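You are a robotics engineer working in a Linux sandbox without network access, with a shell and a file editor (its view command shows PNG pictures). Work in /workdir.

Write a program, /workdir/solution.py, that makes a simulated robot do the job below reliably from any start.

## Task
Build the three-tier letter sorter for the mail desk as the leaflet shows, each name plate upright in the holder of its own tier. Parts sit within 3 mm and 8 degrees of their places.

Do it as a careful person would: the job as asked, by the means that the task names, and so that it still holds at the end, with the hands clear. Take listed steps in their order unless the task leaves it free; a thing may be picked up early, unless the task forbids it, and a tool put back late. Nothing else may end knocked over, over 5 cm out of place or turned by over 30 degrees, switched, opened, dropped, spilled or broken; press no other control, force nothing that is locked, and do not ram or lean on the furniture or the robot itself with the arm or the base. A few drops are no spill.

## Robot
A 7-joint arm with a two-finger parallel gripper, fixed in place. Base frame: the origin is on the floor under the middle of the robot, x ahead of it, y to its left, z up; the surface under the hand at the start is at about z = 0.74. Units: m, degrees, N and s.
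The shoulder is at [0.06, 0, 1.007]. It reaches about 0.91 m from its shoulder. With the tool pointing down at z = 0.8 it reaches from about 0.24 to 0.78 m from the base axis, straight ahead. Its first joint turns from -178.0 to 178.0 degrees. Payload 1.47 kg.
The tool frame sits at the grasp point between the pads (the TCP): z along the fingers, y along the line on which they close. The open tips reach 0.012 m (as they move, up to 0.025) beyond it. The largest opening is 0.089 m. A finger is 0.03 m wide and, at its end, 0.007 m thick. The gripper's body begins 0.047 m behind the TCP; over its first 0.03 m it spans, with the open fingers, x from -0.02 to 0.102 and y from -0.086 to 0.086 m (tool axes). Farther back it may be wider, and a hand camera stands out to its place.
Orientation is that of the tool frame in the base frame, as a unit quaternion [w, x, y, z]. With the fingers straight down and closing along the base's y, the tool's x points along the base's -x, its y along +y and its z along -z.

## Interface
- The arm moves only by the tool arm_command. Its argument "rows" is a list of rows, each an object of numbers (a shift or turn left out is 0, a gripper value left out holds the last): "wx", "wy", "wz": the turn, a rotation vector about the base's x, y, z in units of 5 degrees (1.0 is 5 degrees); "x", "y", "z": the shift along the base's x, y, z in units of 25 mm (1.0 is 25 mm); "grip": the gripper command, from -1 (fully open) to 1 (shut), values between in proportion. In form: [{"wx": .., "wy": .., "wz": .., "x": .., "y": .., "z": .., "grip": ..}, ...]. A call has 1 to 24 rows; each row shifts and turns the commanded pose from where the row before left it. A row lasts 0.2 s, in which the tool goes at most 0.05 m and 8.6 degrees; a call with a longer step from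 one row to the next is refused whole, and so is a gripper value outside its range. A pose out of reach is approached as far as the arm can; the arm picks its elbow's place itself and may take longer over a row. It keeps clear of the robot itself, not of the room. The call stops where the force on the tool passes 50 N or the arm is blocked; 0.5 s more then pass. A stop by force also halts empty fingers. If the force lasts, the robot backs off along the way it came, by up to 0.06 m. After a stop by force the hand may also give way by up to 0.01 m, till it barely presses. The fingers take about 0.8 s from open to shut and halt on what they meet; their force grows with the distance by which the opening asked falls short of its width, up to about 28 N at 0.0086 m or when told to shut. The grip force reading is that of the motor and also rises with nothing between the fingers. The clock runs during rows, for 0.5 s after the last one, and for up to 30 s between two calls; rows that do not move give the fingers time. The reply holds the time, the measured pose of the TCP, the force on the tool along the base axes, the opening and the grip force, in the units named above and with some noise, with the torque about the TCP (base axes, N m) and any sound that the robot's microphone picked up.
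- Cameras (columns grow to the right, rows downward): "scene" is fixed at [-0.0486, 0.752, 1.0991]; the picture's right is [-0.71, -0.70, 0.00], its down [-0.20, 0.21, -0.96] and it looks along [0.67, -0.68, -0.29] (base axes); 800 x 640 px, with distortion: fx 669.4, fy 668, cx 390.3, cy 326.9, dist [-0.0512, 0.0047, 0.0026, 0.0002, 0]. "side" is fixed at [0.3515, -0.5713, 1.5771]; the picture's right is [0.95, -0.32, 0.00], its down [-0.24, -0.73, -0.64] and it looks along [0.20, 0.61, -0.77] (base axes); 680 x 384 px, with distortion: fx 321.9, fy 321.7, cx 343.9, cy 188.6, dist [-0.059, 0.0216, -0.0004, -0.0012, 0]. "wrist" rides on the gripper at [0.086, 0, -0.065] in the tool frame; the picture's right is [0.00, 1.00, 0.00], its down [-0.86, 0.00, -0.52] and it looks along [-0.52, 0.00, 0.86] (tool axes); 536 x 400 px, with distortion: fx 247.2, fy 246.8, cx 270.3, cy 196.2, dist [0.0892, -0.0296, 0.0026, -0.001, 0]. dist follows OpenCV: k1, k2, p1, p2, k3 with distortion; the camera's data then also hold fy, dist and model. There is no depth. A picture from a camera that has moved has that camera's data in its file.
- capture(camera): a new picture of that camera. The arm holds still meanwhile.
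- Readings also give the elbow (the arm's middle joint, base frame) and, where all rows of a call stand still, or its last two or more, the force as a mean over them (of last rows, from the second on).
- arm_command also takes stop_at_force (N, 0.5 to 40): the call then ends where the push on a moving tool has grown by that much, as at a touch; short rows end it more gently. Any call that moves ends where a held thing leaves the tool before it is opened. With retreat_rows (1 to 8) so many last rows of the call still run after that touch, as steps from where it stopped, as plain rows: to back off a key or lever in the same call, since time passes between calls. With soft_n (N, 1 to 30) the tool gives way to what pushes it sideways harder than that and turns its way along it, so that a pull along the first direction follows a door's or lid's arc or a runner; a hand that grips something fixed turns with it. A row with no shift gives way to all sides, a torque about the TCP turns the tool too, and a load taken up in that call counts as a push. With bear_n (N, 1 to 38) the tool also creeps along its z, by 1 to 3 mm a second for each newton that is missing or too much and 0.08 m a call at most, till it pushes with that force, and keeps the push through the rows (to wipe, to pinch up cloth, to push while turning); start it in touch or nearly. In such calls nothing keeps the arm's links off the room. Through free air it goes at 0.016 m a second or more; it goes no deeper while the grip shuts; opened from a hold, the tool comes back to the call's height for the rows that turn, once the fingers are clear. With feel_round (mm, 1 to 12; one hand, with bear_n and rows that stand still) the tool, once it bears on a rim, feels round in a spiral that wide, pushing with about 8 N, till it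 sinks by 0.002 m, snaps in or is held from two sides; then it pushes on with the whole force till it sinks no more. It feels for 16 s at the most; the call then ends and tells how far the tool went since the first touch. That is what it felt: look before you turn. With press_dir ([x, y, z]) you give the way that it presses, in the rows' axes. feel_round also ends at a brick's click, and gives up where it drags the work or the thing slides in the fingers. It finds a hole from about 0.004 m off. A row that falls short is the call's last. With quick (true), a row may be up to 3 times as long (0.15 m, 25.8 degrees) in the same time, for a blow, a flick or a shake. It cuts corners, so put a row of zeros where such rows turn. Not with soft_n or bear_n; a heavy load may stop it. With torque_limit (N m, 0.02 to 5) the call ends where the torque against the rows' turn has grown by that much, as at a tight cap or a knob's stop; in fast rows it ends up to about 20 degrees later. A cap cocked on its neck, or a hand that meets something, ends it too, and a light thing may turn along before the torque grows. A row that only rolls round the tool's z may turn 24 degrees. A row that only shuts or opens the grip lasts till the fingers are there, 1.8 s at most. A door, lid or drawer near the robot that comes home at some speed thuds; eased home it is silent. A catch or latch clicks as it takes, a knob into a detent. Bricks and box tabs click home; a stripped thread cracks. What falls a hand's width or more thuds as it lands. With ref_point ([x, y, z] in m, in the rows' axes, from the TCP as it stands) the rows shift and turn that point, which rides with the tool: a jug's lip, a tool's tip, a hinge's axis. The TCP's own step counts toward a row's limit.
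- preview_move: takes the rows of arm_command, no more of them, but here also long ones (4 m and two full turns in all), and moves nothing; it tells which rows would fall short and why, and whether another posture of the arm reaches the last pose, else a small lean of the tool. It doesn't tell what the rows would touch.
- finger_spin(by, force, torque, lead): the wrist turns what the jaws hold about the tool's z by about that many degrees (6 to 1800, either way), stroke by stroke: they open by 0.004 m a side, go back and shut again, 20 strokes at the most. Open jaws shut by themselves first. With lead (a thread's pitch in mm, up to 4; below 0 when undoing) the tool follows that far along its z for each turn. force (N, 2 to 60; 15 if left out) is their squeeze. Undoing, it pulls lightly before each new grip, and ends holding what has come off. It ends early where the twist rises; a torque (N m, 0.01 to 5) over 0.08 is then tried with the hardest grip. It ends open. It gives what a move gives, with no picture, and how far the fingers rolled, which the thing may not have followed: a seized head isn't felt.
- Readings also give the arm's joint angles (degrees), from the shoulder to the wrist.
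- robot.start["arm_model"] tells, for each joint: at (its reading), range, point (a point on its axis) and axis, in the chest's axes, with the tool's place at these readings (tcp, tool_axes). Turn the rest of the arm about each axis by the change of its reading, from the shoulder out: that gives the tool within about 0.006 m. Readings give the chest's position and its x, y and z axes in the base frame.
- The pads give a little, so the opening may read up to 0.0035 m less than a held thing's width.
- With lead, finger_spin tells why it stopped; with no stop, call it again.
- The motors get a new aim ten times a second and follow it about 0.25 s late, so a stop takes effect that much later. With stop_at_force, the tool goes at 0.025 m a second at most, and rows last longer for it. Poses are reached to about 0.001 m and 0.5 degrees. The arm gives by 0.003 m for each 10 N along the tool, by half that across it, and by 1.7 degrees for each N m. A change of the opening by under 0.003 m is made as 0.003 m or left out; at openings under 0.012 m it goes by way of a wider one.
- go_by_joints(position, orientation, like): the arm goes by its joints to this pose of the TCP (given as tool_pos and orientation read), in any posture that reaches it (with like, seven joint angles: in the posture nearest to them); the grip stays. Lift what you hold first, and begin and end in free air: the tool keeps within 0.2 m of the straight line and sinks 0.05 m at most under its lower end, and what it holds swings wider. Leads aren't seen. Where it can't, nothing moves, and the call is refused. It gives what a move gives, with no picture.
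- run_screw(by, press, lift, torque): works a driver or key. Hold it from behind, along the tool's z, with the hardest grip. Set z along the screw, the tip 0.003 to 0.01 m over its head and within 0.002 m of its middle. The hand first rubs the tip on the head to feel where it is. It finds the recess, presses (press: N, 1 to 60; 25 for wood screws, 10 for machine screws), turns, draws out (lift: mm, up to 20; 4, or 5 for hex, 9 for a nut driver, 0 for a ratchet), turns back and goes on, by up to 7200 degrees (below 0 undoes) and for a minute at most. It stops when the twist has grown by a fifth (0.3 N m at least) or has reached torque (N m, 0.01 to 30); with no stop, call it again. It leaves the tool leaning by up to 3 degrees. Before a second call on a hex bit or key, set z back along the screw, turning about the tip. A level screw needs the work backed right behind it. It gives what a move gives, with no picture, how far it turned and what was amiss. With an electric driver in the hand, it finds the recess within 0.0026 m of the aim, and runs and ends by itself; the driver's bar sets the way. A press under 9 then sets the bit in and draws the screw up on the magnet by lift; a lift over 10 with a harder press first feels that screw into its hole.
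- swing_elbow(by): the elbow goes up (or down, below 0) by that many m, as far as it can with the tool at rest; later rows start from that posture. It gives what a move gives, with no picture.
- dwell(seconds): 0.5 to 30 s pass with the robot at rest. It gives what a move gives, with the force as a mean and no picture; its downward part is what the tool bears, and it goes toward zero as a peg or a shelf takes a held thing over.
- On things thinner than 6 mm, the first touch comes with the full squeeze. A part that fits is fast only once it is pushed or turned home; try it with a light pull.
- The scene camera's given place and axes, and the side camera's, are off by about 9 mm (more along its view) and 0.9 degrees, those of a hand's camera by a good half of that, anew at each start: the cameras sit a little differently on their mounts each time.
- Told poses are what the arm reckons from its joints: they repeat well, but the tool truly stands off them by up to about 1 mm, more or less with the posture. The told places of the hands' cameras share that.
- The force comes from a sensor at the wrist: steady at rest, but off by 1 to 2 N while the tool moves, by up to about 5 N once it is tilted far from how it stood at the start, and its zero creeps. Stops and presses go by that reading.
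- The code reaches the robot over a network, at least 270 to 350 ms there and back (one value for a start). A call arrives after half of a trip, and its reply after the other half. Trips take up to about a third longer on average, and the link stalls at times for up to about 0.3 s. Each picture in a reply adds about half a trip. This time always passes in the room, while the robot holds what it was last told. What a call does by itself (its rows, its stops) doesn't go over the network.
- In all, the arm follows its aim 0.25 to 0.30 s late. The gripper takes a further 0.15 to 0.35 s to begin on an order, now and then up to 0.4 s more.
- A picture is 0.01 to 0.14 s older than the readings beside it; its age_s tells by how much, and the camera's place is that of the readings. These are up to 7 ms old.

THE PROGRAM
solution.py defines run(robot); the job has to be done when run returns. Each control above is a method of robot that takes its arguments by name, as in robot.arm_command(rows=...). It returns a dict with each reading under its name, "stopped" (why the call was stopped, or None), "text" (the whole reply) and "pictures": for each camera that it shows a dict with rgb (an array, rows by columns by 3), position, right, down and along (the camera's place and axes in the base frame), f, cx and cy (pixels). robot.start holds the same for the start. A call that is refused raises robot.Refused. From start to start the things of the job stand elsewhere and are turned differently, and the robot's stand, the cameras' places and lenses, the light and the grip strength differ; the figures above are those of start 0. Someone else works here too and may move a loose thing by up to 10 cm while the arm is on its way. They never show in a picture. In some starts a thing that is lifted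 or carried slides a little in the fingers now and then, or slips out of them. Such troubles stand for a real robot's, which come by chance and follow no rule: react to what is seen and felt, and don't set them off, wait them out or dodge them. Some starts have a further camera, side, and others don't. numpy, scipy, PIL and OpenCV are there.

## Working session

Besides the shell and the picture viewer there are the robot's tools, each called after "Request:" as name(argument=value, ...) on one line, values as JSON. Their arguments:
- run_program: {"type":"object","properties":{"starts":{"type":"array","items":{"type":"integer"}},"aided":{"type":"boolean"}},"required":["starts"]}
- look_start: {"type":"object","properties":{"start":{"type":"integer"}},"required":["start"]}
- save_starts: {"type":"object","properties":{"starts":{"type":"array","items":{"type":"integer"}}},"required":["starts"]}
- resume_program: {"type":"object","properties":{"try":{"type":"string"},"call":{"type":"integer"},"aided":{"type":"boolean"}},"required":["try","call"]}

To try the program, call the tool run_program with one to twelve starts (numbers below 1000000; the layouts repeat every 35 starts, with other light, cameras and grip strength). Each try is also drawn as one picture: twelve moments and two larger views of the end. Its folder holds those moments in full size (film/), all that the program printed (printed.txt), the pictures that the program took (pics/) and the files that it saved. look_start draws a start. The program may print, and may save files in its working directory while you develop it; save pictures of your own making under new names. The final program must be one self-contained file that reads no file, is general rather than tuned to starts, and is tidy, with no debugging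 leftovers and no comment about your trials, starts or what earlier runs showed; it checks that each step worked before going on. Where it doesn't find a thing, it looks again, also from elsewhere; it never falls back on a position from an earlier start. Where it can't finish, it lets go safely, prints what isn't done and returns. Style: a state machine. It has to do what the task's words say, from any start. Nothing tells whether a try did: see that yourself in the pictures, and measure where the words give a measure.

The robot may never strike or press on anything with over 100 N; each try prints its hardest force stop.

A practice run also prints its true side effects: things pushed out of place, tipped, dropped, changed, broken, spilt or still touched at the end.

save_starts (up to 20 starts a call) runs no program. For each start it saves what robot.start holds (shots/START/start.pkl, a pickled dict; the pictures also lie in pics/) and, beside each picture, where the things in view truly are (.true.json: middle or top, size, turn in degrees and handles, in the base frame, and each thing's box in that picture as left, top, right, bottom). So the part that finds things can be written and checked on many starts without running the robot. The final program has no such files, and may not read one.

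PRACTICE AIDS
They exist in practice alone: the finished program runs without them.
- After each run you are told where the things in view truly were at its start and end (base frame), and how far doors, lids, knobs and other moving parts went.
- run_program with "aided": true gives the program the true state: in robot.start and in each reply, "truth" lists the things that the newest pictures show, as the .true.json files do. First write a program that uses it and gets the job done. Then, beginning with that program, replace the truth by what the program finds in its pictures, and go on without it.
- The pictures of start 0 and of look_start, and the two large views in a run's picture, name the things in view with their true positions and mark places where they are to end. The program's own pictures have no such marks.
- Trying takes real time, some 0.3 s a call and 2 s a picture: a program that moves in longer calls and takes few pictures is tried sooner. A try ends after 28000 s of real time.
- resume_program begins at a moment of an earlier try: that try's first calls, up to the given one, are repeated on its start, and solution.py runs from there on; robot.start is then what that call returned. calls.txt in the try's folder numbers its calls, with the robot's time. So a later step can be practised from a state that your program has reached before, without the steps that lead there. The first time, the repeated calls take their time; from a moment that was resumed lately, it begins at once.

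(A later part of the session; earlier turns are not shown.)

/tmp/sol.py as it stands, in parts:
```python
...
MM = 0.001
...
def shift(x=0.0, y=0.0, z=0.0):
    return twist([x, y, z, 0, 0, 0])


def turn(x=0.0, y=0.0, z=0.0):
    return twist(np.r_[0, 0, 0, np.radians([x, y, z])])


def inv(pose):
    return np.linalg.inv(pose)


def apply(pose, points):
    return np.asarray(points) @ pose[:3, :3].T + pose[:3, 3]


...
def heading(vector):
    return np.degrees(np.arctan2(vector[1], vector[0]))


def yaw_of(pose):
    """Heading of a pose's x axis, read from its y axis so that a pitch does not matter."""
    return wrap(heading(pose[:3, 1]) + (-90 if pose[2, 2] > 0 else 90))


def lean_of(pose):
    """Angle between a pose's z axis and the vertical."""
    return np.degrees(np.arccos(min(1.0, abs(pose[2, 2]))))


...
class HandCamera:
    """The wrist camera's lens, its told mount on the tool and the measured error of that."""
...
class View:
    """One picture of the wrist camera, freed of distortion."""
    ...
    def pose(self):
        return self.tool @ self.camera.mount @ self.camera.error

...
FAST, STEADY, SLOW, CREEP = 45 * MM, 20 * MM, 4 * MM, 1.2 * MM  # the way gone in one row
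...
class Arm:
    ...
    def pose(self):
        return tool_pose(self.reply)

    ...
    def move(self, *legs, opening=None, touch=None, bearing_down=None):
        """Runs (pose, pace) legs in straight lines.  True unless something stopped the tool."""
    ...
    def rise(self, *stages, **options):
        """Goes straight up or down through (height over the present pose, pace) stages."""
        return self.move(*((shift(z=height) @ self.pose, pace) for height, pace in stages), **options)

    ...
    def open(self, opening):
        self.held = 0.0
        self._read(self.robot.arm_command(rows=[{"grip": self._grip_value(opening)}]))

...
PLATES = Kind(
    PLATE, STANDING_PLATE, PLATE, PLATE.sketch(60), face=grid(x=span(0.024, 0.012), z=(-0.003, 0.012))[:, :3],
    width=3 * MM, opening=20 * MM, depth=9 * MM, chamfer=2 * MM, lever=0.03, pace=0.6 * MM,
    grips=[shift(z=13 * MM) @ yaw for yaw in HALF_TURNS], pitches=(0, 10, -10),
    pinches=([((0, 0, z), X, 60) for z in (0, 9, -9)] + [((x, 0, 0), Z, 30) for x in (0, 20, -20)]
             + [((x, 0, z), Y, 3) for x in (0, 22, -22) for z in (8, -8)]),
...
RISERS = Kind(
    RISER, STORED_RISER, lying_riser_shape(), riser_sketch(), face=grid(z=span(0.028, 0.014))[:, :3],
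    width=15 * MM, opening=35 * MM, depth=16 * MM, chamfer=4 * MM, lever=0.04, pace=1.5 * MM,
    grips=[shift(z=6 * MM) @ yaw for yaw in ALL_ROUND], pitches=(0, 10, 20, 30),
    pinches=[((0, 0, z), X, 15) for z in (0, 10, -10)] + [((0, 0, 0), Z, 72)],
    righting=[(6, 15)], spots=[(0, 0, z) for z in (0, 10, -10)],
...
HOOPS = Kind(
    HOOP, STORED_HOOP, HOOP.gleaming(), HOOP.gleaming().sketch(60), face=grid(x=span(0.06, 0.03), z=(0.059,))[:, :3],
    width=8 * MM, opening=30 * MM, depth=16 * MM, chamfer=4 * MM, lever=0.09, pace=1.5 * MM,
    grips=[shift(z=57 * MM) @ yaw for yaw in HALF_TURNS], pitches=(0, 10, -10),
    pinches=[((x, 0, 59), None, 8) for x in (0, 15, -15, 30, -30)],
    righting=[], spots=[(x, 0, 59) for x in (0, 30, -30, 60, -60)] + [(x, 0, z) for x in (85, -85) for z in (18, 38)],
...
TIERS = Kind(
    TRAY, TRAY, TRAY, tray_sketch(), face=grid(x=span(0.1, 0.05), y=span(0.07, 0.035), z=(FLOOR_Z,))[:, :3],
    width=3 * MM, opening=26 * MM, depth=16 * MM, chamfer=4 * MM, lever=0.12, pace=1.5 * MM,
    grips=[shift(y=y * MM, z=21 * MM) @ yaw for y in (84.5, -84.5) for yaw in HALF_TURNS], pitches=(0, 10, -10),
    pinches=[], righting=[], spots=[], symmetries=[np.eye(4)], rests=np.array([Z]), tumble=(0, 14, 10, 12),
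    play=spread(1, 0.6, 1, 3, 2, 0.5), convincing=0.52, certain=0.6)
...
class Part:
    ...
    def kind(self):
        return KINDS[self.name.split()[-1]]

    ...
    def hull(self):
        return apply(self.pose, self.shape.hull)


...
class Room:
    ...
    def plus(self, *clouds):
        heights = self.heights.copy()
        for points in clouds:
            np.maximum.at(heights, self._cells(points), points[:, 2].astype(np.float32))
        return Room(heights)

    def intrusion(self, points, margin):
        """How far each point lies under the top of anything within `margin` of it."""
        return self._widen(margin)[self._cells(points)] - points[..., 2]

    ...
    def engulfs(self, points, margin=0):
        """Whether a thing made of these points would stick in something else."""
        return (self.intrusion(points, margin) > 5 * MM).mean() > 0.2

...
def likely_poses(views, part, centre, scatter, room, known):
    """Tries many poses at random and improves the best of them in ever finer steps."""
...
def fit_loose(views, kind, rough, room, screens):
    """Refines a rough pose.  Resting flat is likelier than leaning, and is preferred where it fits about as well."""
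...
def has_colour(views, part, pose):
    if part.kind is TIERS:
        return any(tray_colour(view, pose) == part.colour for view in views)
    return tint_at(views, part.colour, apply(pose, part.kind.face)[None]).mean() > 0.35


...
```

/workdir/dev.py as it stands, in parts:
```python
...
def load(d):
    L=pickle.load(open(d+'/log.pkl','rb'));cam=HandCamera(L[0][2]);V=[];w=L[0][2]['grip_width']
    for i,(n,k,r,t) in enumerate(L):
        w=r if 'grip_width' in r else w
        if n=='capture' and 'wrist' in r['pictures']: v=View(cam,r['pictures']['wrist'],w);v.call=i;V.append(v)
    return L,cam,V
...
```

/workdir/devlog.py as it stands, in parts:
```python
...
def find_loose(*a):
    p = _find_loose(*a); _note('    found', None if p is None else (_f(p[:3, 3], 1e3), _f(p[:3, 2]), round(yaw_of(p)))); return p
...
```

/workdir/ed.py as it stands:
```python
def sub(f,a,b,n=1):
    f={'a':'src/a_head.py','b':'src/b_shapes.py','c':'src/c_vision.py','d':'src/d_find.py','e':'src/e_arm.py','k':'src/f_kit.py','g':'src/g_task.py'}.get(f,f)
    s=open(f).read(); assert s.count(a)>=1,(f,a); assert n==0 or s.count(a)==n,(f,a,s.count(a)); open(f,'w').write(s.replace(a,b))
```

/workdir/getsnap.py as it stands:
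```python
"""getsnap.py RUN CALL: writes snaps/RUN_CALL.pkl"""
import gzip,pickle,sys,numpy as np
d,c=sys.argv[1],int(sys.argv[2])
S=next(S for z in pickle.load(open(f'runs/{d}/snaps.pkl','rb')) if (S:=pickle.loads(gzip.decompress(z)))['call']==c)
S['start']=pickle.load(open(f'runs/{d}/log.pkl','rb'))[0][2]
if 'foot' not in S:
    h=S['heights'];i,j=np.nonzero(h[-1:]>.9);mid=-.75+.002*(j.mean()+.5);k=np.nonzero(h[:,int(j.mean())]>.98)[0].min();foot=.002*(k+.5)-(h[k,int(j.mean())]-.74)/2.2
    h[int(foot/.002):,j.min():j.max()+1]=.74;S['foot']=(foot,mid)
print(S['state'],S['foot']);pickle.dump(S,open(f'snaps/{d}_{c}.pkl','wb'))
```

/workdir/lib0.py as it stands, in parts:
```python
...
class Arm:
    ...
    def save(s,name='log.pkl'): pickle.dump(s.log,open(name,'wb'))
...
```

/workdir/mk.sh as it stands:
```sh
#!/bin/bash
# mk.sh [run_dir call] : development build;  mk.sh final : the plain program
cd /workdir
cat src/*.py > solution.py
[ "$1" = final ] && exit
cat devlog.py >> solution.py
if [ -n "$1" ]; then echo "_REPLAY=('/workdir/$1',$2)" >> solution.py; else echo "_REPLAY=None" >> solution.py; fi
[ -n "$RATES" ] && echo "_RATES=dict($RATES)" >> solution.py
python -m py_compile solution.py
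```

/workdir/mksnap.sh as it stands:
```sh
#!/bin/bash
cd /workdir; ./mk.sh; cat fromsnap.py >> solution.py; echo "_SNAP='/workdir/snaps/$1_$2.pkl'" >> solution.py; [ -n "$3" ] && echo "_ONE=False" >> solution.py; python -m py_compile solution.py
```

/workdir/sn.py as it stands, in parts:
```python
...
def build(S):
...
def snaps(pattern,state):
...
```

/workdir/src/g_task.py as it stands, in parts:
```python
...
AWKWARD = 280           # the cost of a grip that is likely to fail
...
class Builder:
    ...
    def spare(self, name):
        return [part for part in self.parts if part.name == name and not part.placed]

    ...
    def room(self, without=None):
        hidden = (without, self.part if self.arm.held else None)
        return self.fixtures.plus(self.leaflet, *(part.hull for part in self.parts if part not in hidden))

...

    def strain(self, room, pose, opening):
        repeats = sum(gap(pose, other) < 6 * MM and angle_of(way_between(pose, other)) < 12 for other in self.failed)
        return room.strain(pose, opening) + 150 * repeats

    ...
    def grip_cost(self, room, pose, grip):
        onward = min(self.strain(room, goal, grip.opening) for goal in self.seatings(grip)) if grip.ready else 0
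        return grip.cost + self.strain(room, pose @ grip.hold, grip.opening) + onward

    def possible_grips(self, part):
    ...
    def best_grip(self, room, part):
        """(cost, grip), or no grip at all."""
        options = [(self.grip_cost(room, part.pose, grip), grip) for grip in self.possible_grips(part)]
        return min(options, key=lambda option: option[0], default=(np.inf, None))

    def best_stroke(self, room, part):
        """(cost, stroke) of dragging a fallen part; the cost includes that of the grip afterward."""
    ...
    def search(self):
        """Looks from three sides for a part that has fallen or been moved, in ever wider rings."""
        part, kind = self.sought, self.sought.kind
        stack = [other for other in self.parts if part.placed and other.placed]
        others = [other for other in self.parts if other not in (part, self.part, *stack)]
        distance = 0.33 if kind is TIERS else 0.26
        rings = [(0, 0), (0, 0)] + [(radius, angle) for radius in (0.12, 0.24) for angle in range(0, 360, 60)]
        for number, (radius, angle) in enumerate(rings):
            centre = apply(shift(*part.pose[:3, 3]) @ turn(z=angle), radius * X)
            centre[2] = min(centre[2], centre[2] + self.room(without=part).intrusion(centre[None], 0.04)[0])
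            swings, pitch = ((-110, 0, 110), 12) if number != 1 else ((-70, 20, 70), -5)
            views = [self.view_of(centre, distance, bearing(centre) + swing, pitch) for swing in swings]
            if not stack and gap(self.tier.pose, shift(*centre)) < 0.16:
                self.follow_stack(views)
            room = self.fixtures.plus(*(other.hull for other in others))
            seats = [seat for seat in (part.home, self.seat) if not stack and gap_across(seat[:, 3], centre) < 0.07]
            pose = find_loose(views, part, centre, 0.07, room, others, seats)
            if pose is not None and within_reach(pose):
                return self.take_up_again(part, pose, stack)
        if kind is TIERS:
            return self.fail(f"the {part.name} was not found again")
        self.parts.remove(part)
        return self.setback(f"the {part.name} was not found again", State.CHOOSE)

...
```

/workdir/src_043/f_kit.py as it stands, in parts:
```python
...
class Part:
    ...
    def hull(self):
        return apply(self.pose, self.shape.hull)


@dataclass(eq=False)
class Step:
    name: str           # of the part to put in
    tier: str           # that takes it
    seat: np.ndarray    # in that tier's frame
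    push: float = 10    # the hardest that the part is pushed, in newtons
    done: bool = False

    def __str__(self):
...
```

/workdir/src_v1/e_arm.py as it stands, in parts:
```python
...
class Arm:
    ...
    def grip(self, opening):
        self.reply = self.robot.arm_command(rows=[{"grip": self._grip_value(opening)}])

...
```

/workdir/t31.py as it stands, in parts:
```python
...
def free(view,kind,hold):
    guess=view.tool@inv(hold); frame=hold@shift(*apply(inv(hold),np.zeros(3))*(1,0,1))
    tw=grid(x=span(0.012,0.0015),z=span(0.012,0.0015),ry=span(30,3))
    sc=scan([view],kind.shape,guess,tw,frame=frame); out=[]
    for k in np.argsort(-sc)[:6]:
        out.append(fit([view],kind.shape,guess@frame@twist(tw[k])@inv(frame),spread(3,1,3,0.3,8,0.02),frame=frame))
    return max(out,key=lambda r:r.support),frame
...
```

```bash
cd /workdir && n=$(grep -n 'green plate has slipped' runs/047_start192/trace.txt | cut -d: -f1); sed -n "$((n-12)),\$p" runs/047_start192/trace.txt | grep -v '^  #.*\(arm_c\|go_by\)' | cut -c1-170 | head -90; sed -n "$((n-8)),$((n+3))p" runs/047_start192/trace.txt | cut -c1-170; cat sn.py | head -40
```

```text
  #305 capture
    refit n=59 s=0.87 d [ 0.1 -0.8  0.2  0.  -0.  -0. ] at [ 329.6 -341.6  762.6] 89.0
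GRASP green plate onto the white tier [after call 305]
    grip green plate ready True w 0.003 cost 0 1 lean 0 part [ 329.6 -341.6  762.6] [ 0. -0.  1.]
AIM green plate onto the white tier [after call 308]
LOST green plate onto the white tier [after call 309]
!! the green plate has slipped out of the fingers
SEARCH green plate onto the white tier [after call 311]
  #313 capture
  #317 capture
  #319 capture
    found None
  #322 capture
  #324 capture
  #326 capture
    found None
  #329 capture
  #331 capture
  #333 capture
    found None
  #336 capture
  #340 capture
  #342 capture
    follow_stack n=616 s=0.84 d [-0.1  0.2  0.  -0.1 -0.   0. ] at [472.1  66.7 900.5] 5.1
    found None
  #345 capture
  #347 capture
  #349 capture
    found None
  #353 capture
  #355 capture
  #359 capture
    found None
  #362 capture
  #364 capture
  #366 capture
    found None
  #370 capture
  #372 capture
  #374 capture
    found None
  #377 capture
  #379 capture
  #381 capture
    found None
  #384 capture
  #388 capture
  #390 capture
    follow_stack n=1099 s=0.82 d [-0.2 -0.3 -0.2  0.   0.   0. ] at [472.   66.4 900.3] 5.2
    found None
  #393 capture
  #395 capture
  #397 capture
    found None
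  #401 capture
  #403 capture
  #405 capture
    found None
  #408 capture
  #412 capture
  #414 capture
    found None
  #417 capture
  #419 capture
  #421 capture
    found None
!! the green plate was not found again
CHOOSE green plate onto the white tier [after call 421]
!! no green plate is known
TAKE_STOCK green plate onto the white tier [after call 421]
  #423 capture
  #425 capture
  #429 capture
  #431 capture
  #433 capture
  #435 capture
  #438 capture
  #442 capture
  #444 capture
  #446 capture
  #448 capture
  #450 capture
GIVE_UP green plate onto the white tier [after call 450]
  #306 arm_c 9 t 843.6 [ 329.6 -341.4  789.5] F [0.1, -0.2, 0.2] w 20.0 j3 -1.5 
  #307 arm_c 1 t 845.3 [ 329.6 -341.3  789.7] F [-0.1, 0.1, 0.4] w 2.8 j3 -1.5 
  #308 arm_c 4 t 847.0 [ 329.9 -341.3  814.3] F [-0.2, 0.0, 0.1] w 2.8 j3 -1.8 
AIM green plate onto the white tier [after call 308]
  #309 arm_c 24 t 853.0 [ 353.  -149.2  892.6] F [0.0, 0.1, 0.0] w 0.0 j3 6.3 stopped: the held thing left the tool (made up)
LOST green plate onto the white tier [after call 309]
  #310 arm_c 1 t 854.6 [ 353.  -149.2  892.6] F [0.0, -0.1, 0.0] w 20.0 j3 6.3 
  #311 arm_c 4 t 856.4 [ 352.5 -149.2  943. ] F [-0.3, 0.0, 0.0] w 20.0 j3 5.4 
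!! the green plate has slipped out of the fingers
SEARCH green plate onto the white tier [after call 311]
  #312 arm_c 23 t 862.8 [ 343.5 -158.9  976.7] F [0.0, -0.2, -0.1] w 88.3 j3 38.0 
  #313 capture
"""snapshots as builders"""
import gzip,pickle,glob,sys,numpy as np
exec(''.join(open(f).read() for f in sorted(glob.glob('/workdir/src/*.py'))))
np.set_printoptions(precision=2,suppress=True,linewidth=170)
_st=pickle.load(open('shots/0/start.pkl','rb'))
def build(S):
    class R: start=_st
    b=Builder(R);b.arm.reply=S['reply'];b.arm.held=S['held'];b.failed=S['failed']
    for s,d in zip(b.steps,S['done']): s.done=d
    b.fixtures=Room(S['heights'])
    if 'foot' in S: b.leaflet=leaflet_points(*S['foot'])
    for name,pose,sh,home,placed in S['parts']:
        p=Part(name,pose,None,home,placed)
        if isinstance(sh,str): p.shape=getattr(p.kind,sh)
        else: p.shape=Shape(1);p.shape.__dict__.update(sh)
        b.parts.append(p)
    b.part,b.sought=(None if S[k] is None else b.parts[S[k]] for k in('part','sought'))
    b.grip=Grip(**S['grip']) if S['grip'] else None
    return b
def snaps(pattern,state):
    for f in sorted(glob.glob(f'runs/{pattern}*/snaps.pkl')):
        d=f.split('/')[1];T=open(f'runs/{d}/trace.txt').read().split('\n')
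        for z in pickle.load(open(f,'rb')):
            S=pickle.loads(gzip.decompress(z))
            if S['state']==state:
                i=next(i for i,l in enumerate(T) if l.startswith(state.upper()) and l.endswith(f"call {S['call']}]"))
                j=next((j for j in range(i+1,len(T)) if T[j][:1].isupper()),len(T)-1)
                yield d.replace('_start','_'),S['call'],build(S),T[i:j+1]
```

```bash
cd /workdir && cat > t33.py <<'EOF'
from sn import *
from PIL import Image
run='047_start192'
log=pickle.load(open(f'runs/{run}/log.pkl','rb'))
S=[pickle.loads(gzip.decompress(z)) for z in pickle.load(open(f'runs/{run}/snaps.pkl','rb'))]
S=[s for s in S if s['call']==311][0]; b=build(S)
cam=HandCamera(log[0][2]); cam.error=S['error']
def V(n): return View(cam,log[n][2]['pictures']['wrist'],log[n-1][2])
W=Image.new('RGB',(536*3,800))
for i,n in enumerate((313,317,319,322,324,326)): W.paste(Image.fromarray(log[n][2]['pictures']['wrist']['rgb']),(536*(i%3),400*(i//3)))
W.save('/tmp/g192.png')
print([t for t in log[313][2]['truth'] if 'green' in t['name']])
part=b.sought; others=[o for o in b.parts if o is not part]; room=b.fixtures.plus(*(o.hull for o in others))
known=[(o.shape,o.pose) for o in others]; screens=[(o.shape,o.pose) for o in others if o.kind is TIERS]
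for ns in ((313,317,319),(322,324,326)):
    views=[V(n) for n in ns]; centre=part.pose[:3,3].copy(); centre[2]=min(centre[2],centre[2]+b.room(without=part).intrusion(centre[None],0.04)[0])
    for rough in likely_poses(views,part,centre,0.07,room,known):
        r=fit_loose(views,part.kind,rough.pose,room,screens)
        print(f'{rough.support:.2f} {r.support:.2f} {r.count}',r.pose[:3,3]*1e3,r.pose[:3,1],round(yaw_of(r.pose)),has_colour(views,part,r.pose),room.engulfs(apply(r.pose,part.kind.shape.hull),2*MM),(room.intrusion(apply(r.pose,part.kind.shape.hull),2*MM)>5*MM).mean().round(2))
EOF
time python t33.py
```

```text
[{'name': 'green name plate', 'centre': [0.328, -0.135, 0.749], 'size': [0.06, 0.003, 0.03], 'yaw': -43.0, 'tilt': 90, 'foot_top_z': [0.748, 0.751]}]
1.03 0.85 267 [ 327.13 -134.32  749.67] [ 0. -0.  1.] 52 True True 0.27
1.14 0.84 262 [ 327.02 -134.19  749.39] [0. 0. 1.] 178 True True 0.27
real	0m19.904s
user	0m20.037s
sys	0m0.464s
```

View /tmp/g192.png

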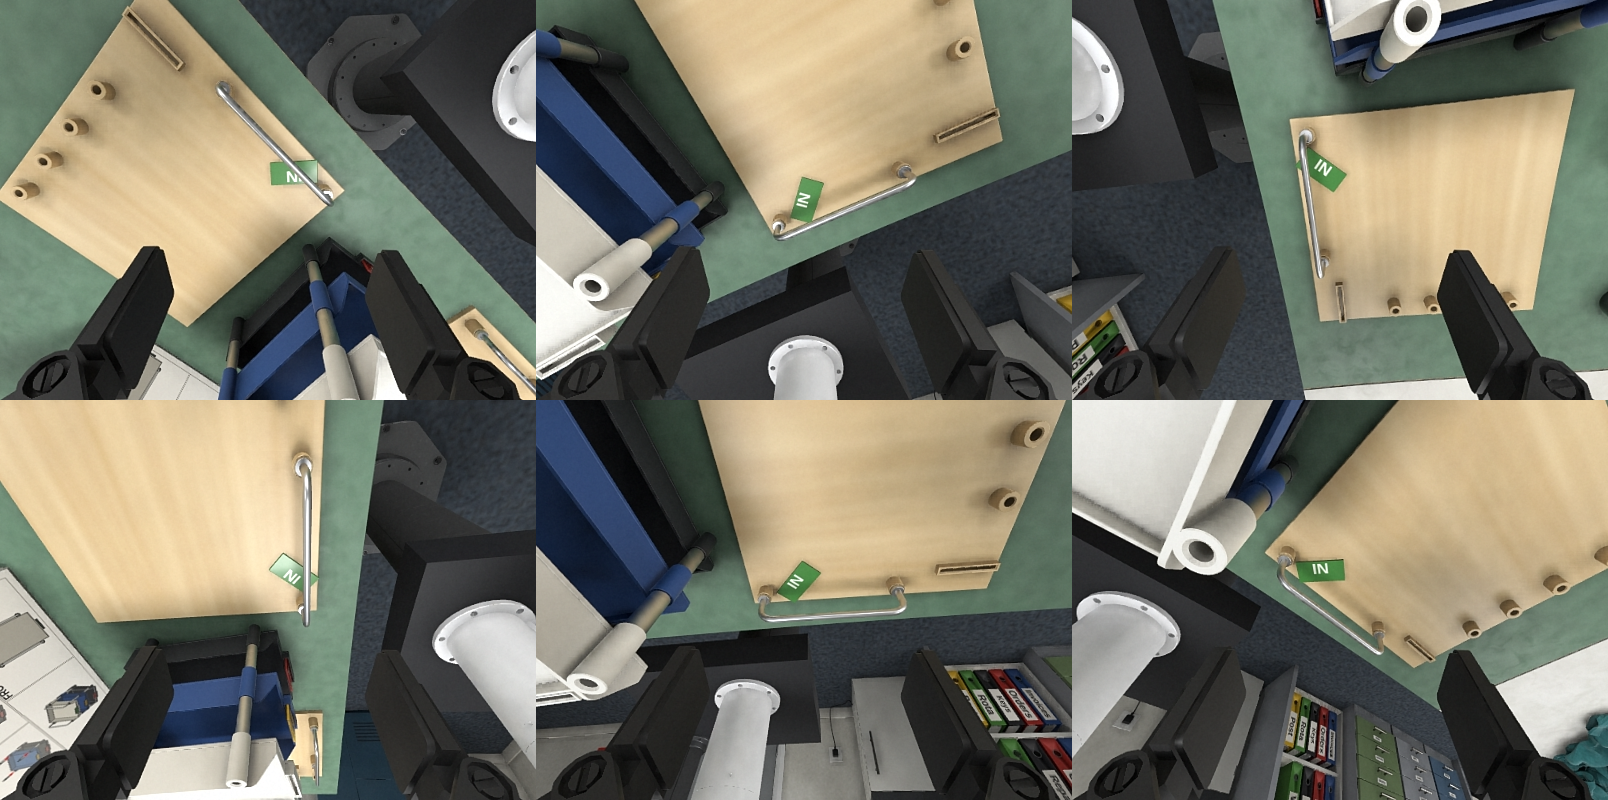

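```bash
cd /workdir && python - <<'EOF'
from ed import sub
sub('k','''        return apply(self.pose, self.shape.hull)


@dataclass(eq=False)
class Step:''','''        return apply(self.pose, self.shape.hull)

    def hull_against(self, other):
        """Its points that leave no room for the other part; a plate or riser can lie under a hoop's bar."""
        if self.kind is HOOPS and other.kind in (PLATES, RISERS):
            return self.hull[abs(self.shape.hull[:, 0]) > 0.07]
        return self.hull


@dataclass(eq=False)
class Step:''')
sub('g','''            room = self.fixtures.plus(*(other.hull for other in others))
''','''            room = self.fixtures.plus(*(other.hull_against(part) for other in others))
''')
sub('g','''        options = [(self.grip_cost(room, part.pose, grip), grip) for grip in self.possible_grips(part)]
''','''        trapped = 2 * AWKWARD * self.is_under_hoop(part)
        options = [(self.grip_cost(room, part.pose, grip) + trapped, grip) for grip in self.possible_grips(part)]
''')
sub('g','''    def strain(self, room, pose, opening):
''','''    def is_under_hoop(self, part):
        under_bar = ((abs(apply(inv(hoop.pose), part.hull)[:, :2]) < (0.08, 5 * MM)).all(1).any()
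                     for hoop in self.spare("hoop"))
        return part.kind in (PLATES, RISERS) and any(under_bar)

    def strain(self, room, pose, opening):
''')
EOF
cat > t34.py <<'EOF'
from sn import *
run='047_start192'
log=pickle.load(open(f'runs/{run}/log.pkl','rb'))
S=[pickle.loads(gzip.decompress(z)) for z in pickle.load(open(f'runs/{run}/snaps.pkl','rb'))]
S=[s for s in S if s['call']==311][0]; b=build(S)
cam=HandCamera(log[0][2]); cam.error=S['error']
def V(n): return View(cam,log[n][2]['pictures']['wrist'],log[n-1][2])
part=b.sought; others=[o for o in b.parts if o is not part]; room=b.fixtures.plus(*(o.hull_against(part) for o in others))
centre=part.pose[:3,3].copy(); centre[2]=0.8
part.pose=find_loose([V(n) for n in (313,317,319)],part,centre,0.07,room,others,[]); print(part.pose)
room=b.room(without=part); b.part=part
c,g=b.best_grip(room,part); print(b.is_under_hoop(part),c,g.width,(part.pose@g.hold)[:3,3])
c,(st,way)=b.best_stroke(room,part); print(c,st[:3,3]*1e3,yaw_of(st),way[:3,3]*1e3,b.strain(room,st,0))
part.pose=way@part.pose; c,g=b.best_grip(room,part); print(b.is_under_hoop(part),c,g.width)
EOF
python t34.py && python getsnap.py 047_start192 311 && ./mksnap.sh 047_start192 311 && cat fromsnap.py
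```

```text
[[-0.74  0.    0.68  0.33]
 [ 0.68 -0.    0.74 -0.13]
 [ 0.    1.   -0.    0.75]
 [ 0.    0.    0.    1.  ]]
True 725.6293507021911 0.06 [ 0.31 -0.15  0.77]
146.25973740954342 [ 356.79 -149.33  775.43] -42.53777988108246 [44.96  1.93  0.  ] 52.210544807010336
False 119.9620702013024 0.03
search (np.float64(0.6359069509849996), np.float64(0.0655424802228356))

def _restore(robot, file):
    S = _pk.load(open(file, 'rb'))
    class _R: start = S['start']
    b = Builder(_R); b.arm.robot = robot; b.arm.reply = robot.start; b.arm.held = S['held']; b.arm.camera.error = S['error']
    for s, d in zip(b.steps, S['done']): s.done = d
    b.fixtures = Room(S['heights']); b.leaflet = leaflet_points(*S['foot']); b.setbacks = 1
    for name, pose, sh, home, placed in S['parts']:
        p = Part(name, pose, None, home, placed)
        if isinstance(sh, str): p.shape = getattr(p.kind, sh)
        else: p.shape = Shape(1); p.shape.__dict__.update(sh)
        b.parts.append(p)
    b.part, b.sought = (None if S[k] is None else b.parts[S[k]] for k in ('part', 'sought'))
    b.grip = Grip(**S['grip']) if S['grip'] else None
    return b, S['state']
def _run(robot):
    b, first = _restore(robot, _SNAP)
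    b.survey = lambda: State[first.upper()]
    b.run()
_to = Builder.tick_off
def _to2(self):
    _to(self); return State.DONE if _ONE else State.CHOOSE
Builder.tick_off = _to2
_ONE = True
```

Request:
resume_program(try="047_start192", call=311, aided=true)

```text
start 192: the program ran to its end; ended at 1858 s after 241 calls; force stops 0; side effects: none; picture: runs/048_start192/film.png
truly, at the start (base frame, m): black letter tier middle [0.467, 0.065, 0.76], turned -85.0 degrees; blue letter tier middle [0.477, 0.314, 0.768], turned -90.0 degrees; tier riser middle [0.405, 0.488, 0.786], turned -90.0 degrees; tier riser middle [0.46, 0.488, 0.786], turned -90.0 degrees; tier riser middle [0.515, 0.488, 0.786], turned -90.0 degrees; tier riser middle [0.57, 0.488, 0.786], turned -90.0 degrees; carrying hoop middle [0.308, 0.31, 0.781], turned 0.0 degrees; red name plate middle [0.308, 0.478, 0.763], turned -90.0 degrees; yellow name plate middle [0.353, 0.478, 0.763], turned -90.0 degrees; white letter tier middle [0.485, -0.182, 0.768], turned -91.0 degrees; tier riser middle [0.409, -0.355, 0.786], turned -91.0 degrees; tier riser middle [0.464, -0.356, 0.786], turned -91.0 degrees; tier riser middle [0.519, -0.357, 0.786], turned -91.0 degrees; tier riser middle [0.574, -0.359, 0.786], turned -91.0 degrees; carrying hoop middle [0.316, -0.175, 0.781], turned -1.0 degrees; green name plate middle [0.33, -0.343, 0.763], turned -91.0 degrees
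truly, at the end (base frame, m): black letter tier middle [0.457, 0.092, 0.76], turned -96.0 degrees; blue letter tier middle [0.456, 0.092, 0.84], turned -96.0 degrees; tier riser middle [0.556, 0.176, 0.8], turned 73.0 degrees; tier riser middle [0.535, -0.011, 0.8], turned -156.0 degrees; tier riser middle [0.388, 0.195, 0.8], turned -90.0 degrees; tier riser middle [0.367, 0.008, 0.8], turned -90.0 degrees; carrying hoop middle [0.308, 0.31, 0.781], turned 0.0 degrees; red name plate middle [0.338, 0.106, 0.759], turned -96.0 degrees; yellow name plate middle [0.337, 0.105, 0.839], turned -96.0 degrees; white letter tier middle [0.457, 0.092, 0.92], turned -96.0 degrees; tier riser middle [0.556, 0.175, 0.88], turned -67.0 degrees; tier riser middle [0.535, -0.012, 0.88], turned -65.0 degrees; tier riser middle [0.387, 0.194, 0.88], turned -39.0 degrees; tier riser middle [0.367, 0.007, 0.88], turned -22.0 degrees; carrying hoop middle [0.36, -0.116, 0.754], turned 162.0 degrees; green name plate middle [0.5, 0.05, 0.905], turned 59.0 degrees
Setback: the green plate lay too close to something to be gripped.
Setback: the green plate lay too close to something to be gripped.
Setback: the green plate lay too close to something to be gripped.
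Setback: the green plate lay too close to something to be gripped.
Setback: the green plate has slipped out of the fingers.
Setback: the green plate lay too close to something to be gripped.
Setback: the green plate lay too close to something to be gripped.
Setback: the green plate has to be taken afresh.
Setback: the white tier is not where it was.
Stopped: the white tier was not found again. Not done: green plate onto the white tier; hoop onto the white tier; hoop onto the white tier.
```

```bash
cd /workdir && grep -v 'capture\|follow_stack n=.*d \[.0.[0-4] .0.[0-4]' runs/048_start192/trace.txt | awk '/^SEARCH/{s=1} /^(DRAG|GRASP|SET_DOWN|AIM|INSPECT|LOST)/{s=0} !(s && /^  #/ && !/stopped/)' | cut -c1-165 | head -135
```

```text
SEARCH green plate onto the white tier [after call 0]
    found ('[ 327.1 -134.4  749.6]', '[0.7 0.7 0. ]', -141)
INSPECT green plate onto the white tier [after call 8]
    stroke cost 146 vs grip 725 start [ 356.8 -149.2  775.3] -42 way [44.9  2.1  0. ] part [ 327.1 -134.4  749.6] [0.7 0.7 0. ]
DRAG green plate onto the white tier [after call 8]
  #9 arm_c 24 t 897.9 [ 356.1 -148.5  825.7] F [0.3, 0.0, 0.4] w 0.0 j3 -2.2 
  #10 arm_c 24 t 903.6 [ 357.1 -149.2  777.2] F [0.0, 0.2, 0.3] w 0.0 j3 -2.5 
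  #11 arm_c 18 t 906.0 [ 356.9 -149.3  774.4] F [0.2, 0.4, 0.6] w 0.0 j3 -2.5 stopped in row 7: the force on the tool changed by as much as was aske
  #12 arm_c 23 t 908.2 [ 365.9 -148.6  774.3] F [0.3, 0.0, 1.5] w 0.0 j3 -2.2 stopped in row 6: the force on the tool changed by as much as was aske
  #13 arm_c 6 t 910.3 [ 365.2 -148.9  824.7] F [0.0, 0.2, 0.3] w 0.0 j3 -2.3 
!! the green plate lay too close to something to be gripped
SEARCH green plate onto the white tier [after call 13]
    found ('[ 327.5 -134.4  749.6]', '[ 0.7  0.7 -0. ]', 88)
INSPECT green plate onto the white tier [after call 19]
    stroke cost 206 vs grip 727 start [ 356.4 -132.4  775.3] -132 way [45.  2.  0.] part [ 327.5 -134.4  749.6] [ 0.7  0.7 -0. ]
DRAG green plate onto the white tier [after call 19]
  #20 arm_c 10 t 943.3 [ 334.2 -122.5 1129.2] F [0.0, 0.3, 0.4] w 88.8 j3 -25.8 
  #21 go_by 0 t 948.2 [ 356.5 -132.7 1129.8] F [-0.2, 0.1, 0.5] w 88.8 j3 1.3 
  #22 arm_c 9 t 951.0 [ 356.3 -132.6  825.2] F [-0.2, 0.2, 0.4] w 0.0 j3 2.2 
  #23 arm_c 24 t 956.6 [ 356.6 -132.5  777.7] F [0.1, 0.5, 0.2] w 0.0 j3 2.3 
  #24 arm_c 18 t 959.2 [ 357.  -132.6  775.2] F [0.1, 0.2, 0.8] w 0.0 j3 2.3 stopped in row 9: the force on the tool changed by as much as was aske
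  #25 arm_c 23 t 962.7 [ 377.4 -131.2  771.5] F [0.2, 0.4, 0.5] w 0.0 j3 2.9 stopped in row 13: the force on the tool changed by as much as was ask
  #26 arm_c 6 t 964.7 [ 376.4 -131.1  821.4] F [-0.2, 0.2, 0.4] w 0.0 j3 2.8 
!! the green plate lay too close to something to be gripped
SEARCH green plate onto the white tier [after call 26]
    found ('[ 328.  -134.5  749.8]', '[0.7 0.7 0. ]', -147)
INSPECT green plate onto the white tier [after call 32]
    stroke cost 218 vs grip 727 start [ 357.8 -149.3  775.6] -42 way [44.9  2.3  0. ] part [ 328.  -134.5  749.8] [0.7 0.7 0. ]
DRAG green plate onto the white tier [after call 32]
  #33 arm_c 10 t 995.4 [ 333.  -122.6 1130.5] F [-0.2, 0.1, 0.3] w 88.8 j3 -32.5 
  #34 go_by 0 t 998.3 [ 357.7 -149.  1130. ] F [-0.2, 0.4, 0.4] w 88.8 j3 -0.1 
  #35 arm_c 9 t 1001.1 [ 357.5 -149.2  825.1] F [-0.3, 0.1, 0.5] w 0.0 j3 -1.2 
  #36 arm_c 24 t 1006.8 [ 357.9 -149.5  777.9] F [-0.1, 0.3, 0.6] w 0.0 j3 -1.4 
  #37 arm_c 18 t 1009.3 [ 357.7 -149.3  774.7] F [-0.2, 0.3, 0.8] w 0.0 j3 -1.4 stopped in row 8: the force on the tool changed by as much as was aske
  #38 arm_c 23 t 1010.8 [ 360.2 -149.6  774.6] F [0.0, 0.6, 1.0] w 0.0 j3 -1.4 stopped in row 3: the force on the tool changed by as much as was aske
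  #39 arm_c 6 t 1012.9 [ 359.9 -150.2  824. ] F [-0.2, 0.4, 0.4] w 0.0 j3 -1.5 
!! the green plate lay too close to something to be gripped
SEARCH green plate onto the white tier [after call 39]
    found ('[ 328.2 -134.4  749.7]', '[ 0.7  0.7 -0. ]', 65)
INSPECT green plate onto the white tier [after call 45]
    stroke cost 215 vs grip 727 start [ 352.  -155.8  775.5] -42 way [44.9  2.5  0. ] part [ 328.2 -134.4  749.7] [ 0.7  0.7 -0. ]
DRAG green plate onto the white tier [after call 45]
  #46 arm_c 10 t 1045.8 [ 333.  -123.3 1129.9] F [-0.2, 0.2, 0.4] w 88.3 j3 -25.0 
  #47 go_by 0 t 1048.9 [ 352.4 -155.6 1129.8] F [-0.1, 0.2, 0.5] w 88.3 j3 -0.3 
  #48 arm_c 9 t 1051.6 [ 351.2 -155.6  824.7] F [-0.2, 0.2, 0.8] w 0.0 j3 -1.9 
  #49 arm_c 24 t 1057.3 [ 351.8 -156.2  778.4] F [-0.2, 0.2, 0.6] w 0.0 j3 -2.1 
  #50 arm_c 18 t 1059.5 [ 352.  -156.5  775.6] F [-0.3, 0.2, 0.9] w 0.0 j3 -2.2 stopped in row 6: the force on the tool changed by as much as was aske
  #51 arm_c 23 t 1063.3 [ 377.7 -154.5  771.5] F [-0.3, 0.2, 0.4] w 0.0 j3 -1.2 stopped in row 15: the force on the tool changed by as much as was ask
  #52 arm_c 6 t 1065.5 [ 377.1 -154.6  821.9] F [-0.2, -0.1, 0.4] w 0.0 j3 -1.4 
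!! the green plate lay too close to something to be gripped
SEARCH green plate onto the white tier [after call 52]
    found ('[ 328.7 -134.3  749.8]', '[0.7 0.7 0. ]', -141)
INSPECT green plate onto the white tier [after call 58]
    stroke cost 226 vs grip 740 start [ 357.7 -132.2  775.6] -132 way [45.   2.1  0. ] part [ 328.7 -134.3  749.8] [0.7 0.7 0. ]
  #59 arm_c 10 t 1098.5 [ 333.5 -122.8 1130. ] F [0.0, 0.2, 0.5] w 88.8 j3 -26.5 
  #60 go_by 0 t 1103.3 [ 320.1 -149.9 1129.2] F [-0.1, 0.1, 0.3] w 88.8 j3 1.1 
  #61 arm_c 12 t 1107.0 [ 315.8 -147.5  822.7] F [-0.1, 0.2, 0.5] w 72.0 j3 12.3 
GRASP green plate onto the white tier [after call 61]
    grip green plate ready False w 0.06 cost 144 180 lean 12 part [ 328.7 -134.3  749.8] [0.7 0.7 0. ]
  #62 arm_c 24 t 1112.8 [ 317.1 -147.5  774.4] F [0.0, 0.1, 0.4] w 72.0 j3 13.5 
  #63 arm_c 18 t 1116.2 [ 317.6 -147.3  768.8] F [0.0, 0.4, 1.6] w 72.0 j3 13.5 stopped in row 12: the force on the tool changed by as much as was ask
  #64 arm_c 4 t 1117.9 [ 316.6 -147.2  771.5] F [0.0, 0.0, 0.6] w 72.0 j3 13.8 
  #65 arm_c 1 t 1120.2 [ 316.8 -147.3  771.6] F [-0.1, 0.1, 0.6] w 60.0 j3 13.8 
  #66 arm_c 4 t 1121.9 [ 316.3 -147.4  796.7] F [0.0, 0.3, 0.3] w 60.0 j3 13.2 
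SET_DOWN green plate onto the white tier [after call 66]
  #67 arm_c 23 t 1125.7 [438.2 -29.4 985.5] F [-0.6, 0.2, 0.6] w 42.1 j3 12.6 stopped in row 14: the held thing left the tool; the commanded pose is
LOST green plate onto the white tier [after call 67]
  #68 arm_c 1 t 1127.5 [438.3 -29.2 985.6] F [-0.6, 0.3, 0.5] w 72.0 j3 12.6 
  #69 arm_c 4 t 1129.2 [ 438.1  -29.3 1035.1] F [-0.3, 0.0, 0.4] w 72.0 j3 12.1 
!! the green plate has slipped out of the fingers
SEARCH green plate onto the white tier [after call 69]
    follow_stack n=1170 s=0.39 d [-5.1 12.1 -0.3 -0.  -0.  -3.1] at [466.   78.1 900.2] 2.0
    found ('[552.3 -58.9 749.3]', '[0.6 0.8 0. ]', -174)
INSPECT green plate onto the white tier [after call 75]
    stroke cost 289 vs grip 604 start [554.  -87.9 775.1] -130 way [  3.7 -44.8   0. ] part [552.3 -58.9 749.3] [0.6 0.8 0. ]
DRAG green plate onto the white tier [after call 75]
  #76 arm_c 24 t 1166.2 [516.3 -62.7 973.6] F [-0.3, 0.0, 0.4] w 0.0 j3 -6.6 
  #77 arm_c 16 t 1170.3 [554.7 -89.  824.9] F [-0.3, 0.1, 0.5] w 0.0 j3 -8.7 
  #78 arm_c 24 t 1176.0 [554.4 -88.9 778.2] F [-0.1, 0.0, 0.4] w 0.0 j3 -8.0 
  #79 arm_c 18 t 1178.6 [554.1 -89.  774.1] F [0.0, 0.0, 1.1] w 0.0 j3 -7.9 stopped in row 9: the force on the tool changed by as much as was aske
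  #80 arm_c 23 t 1182.1 [ 556.5 -109.8  771.4] F [-0.1, -0.3, 0.4] w 0.0 j3 -8.4 stopped in row 13: the force on the tool changed by as much as was ask
  #81 arm_c 6 t 1184.4 [ 556.6 -109.4  821.4] F [-0.5, 0.1, 0.4] w 0.0 j3 -9.5 
!! the green plate lay too close to something to be gripped
SEARCH green plate onto the white tier [after call 81]
    found ('[552.6 -59.8 749.4]', '[0.6 0.8 0. ]', -163)
INSPECT green plate onto the white tier [after call 87]
    stroke cost 336 vs grip 604 start [554.3 -88.8 775.2] -130 way [  3.8 -44.8   0. ] part [552.6 -59.8 749.4] [0.6 0.8 0. ]
DRAG green plate onto the white tier [after call 87]
  #88 arm_c 24 t 1219.8 [555.4 -87.7 973.8] F [-0.2, 0.3, 0.5] w 0.0 j3 -0.5 
  #89 arm_c 17 t 1224.0 [553.1 -87.8 825. ] F [-0.1, -0.1, 0.6] w 0.0 j3 -4.2 
  #90 arm_c 24 t 1229.8 [554.9 -88.9 778. ] F [0.1, 0.0, 0.6] w 0.0 j3 -4.2 
  #91 arm_c 18 t 1232.4 [554.9 -88.8 774.2] F [0.1, -0.1, 1.3] w 0.0 j3 -4.1 stopped in row 8: the force on the tool changed by as much as was aske
  #92 arm_c 23 t 1236.2 [ 557.7 -111.2  771.2] F [0.3, 0.2, 0.7] w 0.0 j3 -4.7 stopped in row 15: the force on the tool changed by as much as was ask
  #93 arm_c 6 t 1238.3 [ 557.3 -110.7  821.8] F [-0.3, 0.2, 0.5] w 0.0 j3 -5.6 
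!! the green plate lay too close to something to be gripped
SEARCH green plate onto the white tier [after call 93]
    found ('[552.1 -61.1 749.3]', '[0.6 0.8 0. ]', -158)
INSPECT green plate onto the white tier [after call 99]
    stroke cost 341 vs grip 596 start [571.  -88.5 775.1] -40 way [  4.1 -44.8   0. ] part [552.1 -61.1 749.3] [0.6 0.8 0. ]
  #100 arm_c 24 t 1273.8 [561.3 -72.3 938.9] F [0.1, -0.1, 0.6] w 41.6 j3 -8.3 
  #101 arm_c 5 t 1275.9 [560.8 -71.7 827.1] F [0.4, 0.1, 0.0] w 41.6 j3 -7.6 
GRASP green plate onto the white tier [after call 101]
    grip green plate ready False w 0.03 cost 181 596 lean 25 part [552.1 -61.1 749.3] [0.6 0.8 0. ]
  #102 arm_c 24 t 1281.8 [562.2 -73.1 778.6] F [0.4, 0.0, 0.3] w 41.6 j3 -7.3 
  #103 arm_c 18 t 1284.9 [561.9 -73.  774.9] F [0.1, -0.3, 0.9] w 41.6 j3 -7.3 stopped in row 11: the force on the tool changed by as much as was ask
  #104 arm_c 3 t 1286.4 [561.2 -72.2 776. ] F [0.4, 0.0, -0.2] w 41.6 j3 -7.3 
  #105 arm_c 1 t 1288.4 [561.3 -72.3 776.1] F [0.6, -0.2, 0.0] w 29.9 j3 -7.3 
  #106 arm_c 4 t 1290.5 [561.3 -72.8 800.6] F [0.4, -0.1, 0.0] w 29.9 j3 -7.5 
SET_DOWN green plate onto the white tier [after call 106]
  #107 arm_c 22 t 1296.0 [436.7  71.2 963.5] F [-0.2, 0.0, 0.5] w 29.9 j3 -0.5 
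  #108 arm_c 16 t 1299.5 [437.2  71.2 932.3] F [-0.4, 0.0, 1.6] w 29.9 j3 -0.4 stopped in row 13: the force on the tool changed by as much as was ask
  #109 arm_c 1 t 1300.7 [437.3  71.2 932.3] F [-0.6, -0.2, 1.3] w 29.9 j3 -0.4 
  #110 arm_c 1 t 1302.4 [437.3  71.2 932.2] F [-0.2, -0.2, 0.7] w 42.1 j3 -0.4 
  #111 arm_c 4 t 1304.1 [436.8  71.1 982.5] F [0.0, 0.0, 0.5] w 42.1 j3 0.2 
  #112 dwell 0 t 1306.0 [436.8  71.1 982.4] F [-0.1, 0.0, 0.7] w 42.1 j3 0.1 
!! the green plate has to be taken afresh
SEARCH green plate onto the white tier [after call 112]
    follow_stack n=1208 s=0.37 d [-3.3 10.6 -0.1  0.   0.  -3.2] at [468.   76.7 900.4] 1.9
    found ('[445.   84.2 905.9]', '[ 0.9 -0.5 -0. ]', 95)
INSPECT green plate onto the white tier [after call 118]
  #119 arm_c 13 t 1335.7 [458.8  76.5 979.1] F [0.7, -0.1, -0.4] w 72.0 j3 -35.8 
GRASP green plate onto the white tier [after call 119]
    grip green plate ready True w 0.06 cost 0 5 lean 52 part [445.   84.2 905.9] [ 0.9 -0.5  0. ]
  #120 arm_c 24 t 1341.5 [458.6  75.7 931.8] F [0.8, -0.2, -0.5] w 72.0 j3 -36.0 
  #121 arm_c 18 t 1345.3 [458.6  75.5 926.3] F [0.7, -0.1, 0.2] w 72.0 j3 -35.7 stopped in row 14: the force on the tool changed by as much as was ask
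  #122 arm_c 3 t 1346.9 [459.6  75.9 928.3] F [0.7, -0.2, -0.5] w 72.0 j3 -35.6 
  #123 arm_c 1 t 1348.9 [459.1  75.8 928.4] F [0.8, -0.3, -0.5] w 60.0 j3 -35.7 
  #124 arm_c 4 t 1350.7 [458.7  75.8 953.4] F [0.8, -0.2, -0.8] w 60.0 j3 -35.5 
AIM green plate onto the white tier [after call 124]
  #125 arm_c 24 t 1356.4 [379.2  60.2 971.3] F [0.8, 0.5, 0.1] w 60.0 j3 -6.9 
  #126 arm_c 7 t 1358.7 [371.3  58.5 967.4] F [0.5, 0.3, -0.1] w 60.0 j3 -9.0 
    measure_hold n=68 s=0.86 d [-0.3  0.1 -0.3 -0.3 -0.2  0.1] at [347.7  56.4 951.4] -85.0
    refit n=177 s=0.38 d [-6.1  2.2 -0.2  0.   0.1  0.7] at [466.   68.1 900.3] 5.9
!! the white tier is not where it was
SEARCH green plate onto the white tier [after call 127]
```

```bash
cd /workdir && python - <<'EOF'
from ed import sub
sub('g','''    def is_under_hoop(self, part):
        under_bar = ((abs(apply(inv(hoop.pose), part.hull)[:, :2]) < (0.08, 5 * MM)).all(1).any()
                     for hoop in self.spare("hoop"))
        return part.kind in (PLATES, RISERS) and any(under_bar)
''','''    def way_out(self, part):
        """The shift that draws a plate or riser out from under a stored hoop's bar; zero if it lies free."""
        for hoop in self.spare("hoop") if part.kind in (PLATES, RISERS) else ():
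            along, across, _ = apply(inv(hoop.pose), part.hull).T
            if ((abs(along) < 0.08) & (abs(across) < 5 * MM)).any():
                side = np.copysign(1, across.mean())
                return side * (0.015 - (side * across).min()) * hoop.pose[:3, 1]
        return np.zeros(3)
''')
sub('g','''        trapped = 2 * AWKWARD * self.is_under_hoop(part)
        options = [(self.grip_cost(room, part.pose, grip) + trapped, grip) for grip in self.possible_grips(part)]
''','''        grips, way = self.possible_grips(part), self.way_out(part)
        for share in np.linspace(0.2, 1, 5) if way.any() else ():
            drawn = shift(*(share * way + 4 * MM * Z)) @ part.pose
            grips = [grip for grip in grips if room.strain(drawn @ grip.hold, grip.opening) < AWKWARD]
        options = [(self.grip_cost(room, part.pose, grip), grip) for grip in grips]
''')
sub('g','''        arm.rise((4 * MM, SLOW), (25 * MM, 2 * SLOW))
''','''        lifted, way = shift(z=4 * MM) @ arm.pose, self.way_out(part)
        drawn_out = [(shift(*way) @ lifted, SLOW)] * 3 if way.any() else []
        arm.move((lifted, SLOW), *drawn_out, (shift(*(way + 21 * MM * Z)) @ lifted, 2 * SLOW))
''')
EOF
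cat > t35.py <<'EOF'
from sn import *
import time
S=[pickle.loads(gzip.decompress(z)) for z in pickle.load(open('runs/048_start192/snaps.pkl','rb'))]
b=build([s for s in S if s['state']=='inspect'][0]); part=b.part; room=b.room(without=part); p0=part.pose.copy()
def show():
    t=time.time(); c,g=b.best_grip(room,part)
    print(part.pose[:2,3]*1e3,round(heading(part.pose[:3,0])),'way',b.way_out(part)*1e3,round(min(c,9999)),g and (g.width,(part.pose@g.hold)[:3,3]*1e3,round(lean_of(part.pose@g.hold)),round(b.strain(room,part.pose@g.hold,g.opening))),f'{time.time()-t:.1f}s')
show()
r=np.random.default_rng(0)
for k in range(12):
    part.pose=shift(0.316+r.uniform(-.005,.03),-0.175+r.uniform(-.04,.04),p0[2,3])@turn(z=r.uniform(0,360))@shift(*-p0[:3,3])@p0; show()
EOF
python t35.py
```

```text
[ 327.08 -134.36] 138 way [36.55 -0.81 -0.36] 9999 None 0.3s
[ 333.29 -193.42] 152 way [30.1  -0.66 -0.3 ] 219 (0.03, array([ 361.28, -204.63,  773.15]), 0, 67) 0.2s
[ 311.58 -149.94] 106 way [-34.14   0.75   0.34] 9999 None 0.2s
[ 332.23 -156.64] -27 way [31.96 -0.71 -0.32] 221 (0.03, array([ 359.06, -170.06,  773.15]), 0, 93) 0.3s
[ 343.73 -149.73] 139 way [19.71 -0.43 -0.2 ] 206 (0.03, array([ 366.26, -169.53,  773.15]), 0, 79) 0.3s
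[ 341.01 -212.31] 40 way [20.81 -0.46 -0.21] 344 (0.03, array([ 365.8 , -195.16,  773.15]), 0, 193) 0.2s
[ 317.15 -145.95] -27 way [47.28 -1.04 -0.47] 9999 None 0.3s
[ 321.49 -181.19] 148 way [42.07 -0.93 -0.42] 9999 None 0.3s
[ 315.35 -161.35] 11 way [-47.26   1.04   0.47] 944 (0.03, array([ 285.31, -163.97,  773.15]), 0, 792) 0.4s
[ 332.54 -184.31] 137 way [29.84 -0.66 -0.3 ] 9999 None 0.2s
[ 345.33 -160.16] 12 way [17.89 -0.39 -0.18] 127 (0.03, array([ 364.9 , -156.04,  773.15]), 0, 10) 0.4s
[ 335.1  -183.89] -174 way [26.69 -0.59 -0.27] 132 (0.03, array([ 364.91, -180.57,  773.15]), 0, 5) 0.4s
[ 336.25 -172.97] -111 way [18.14 -0.4  -0.18] 9999 None 0.2s
```

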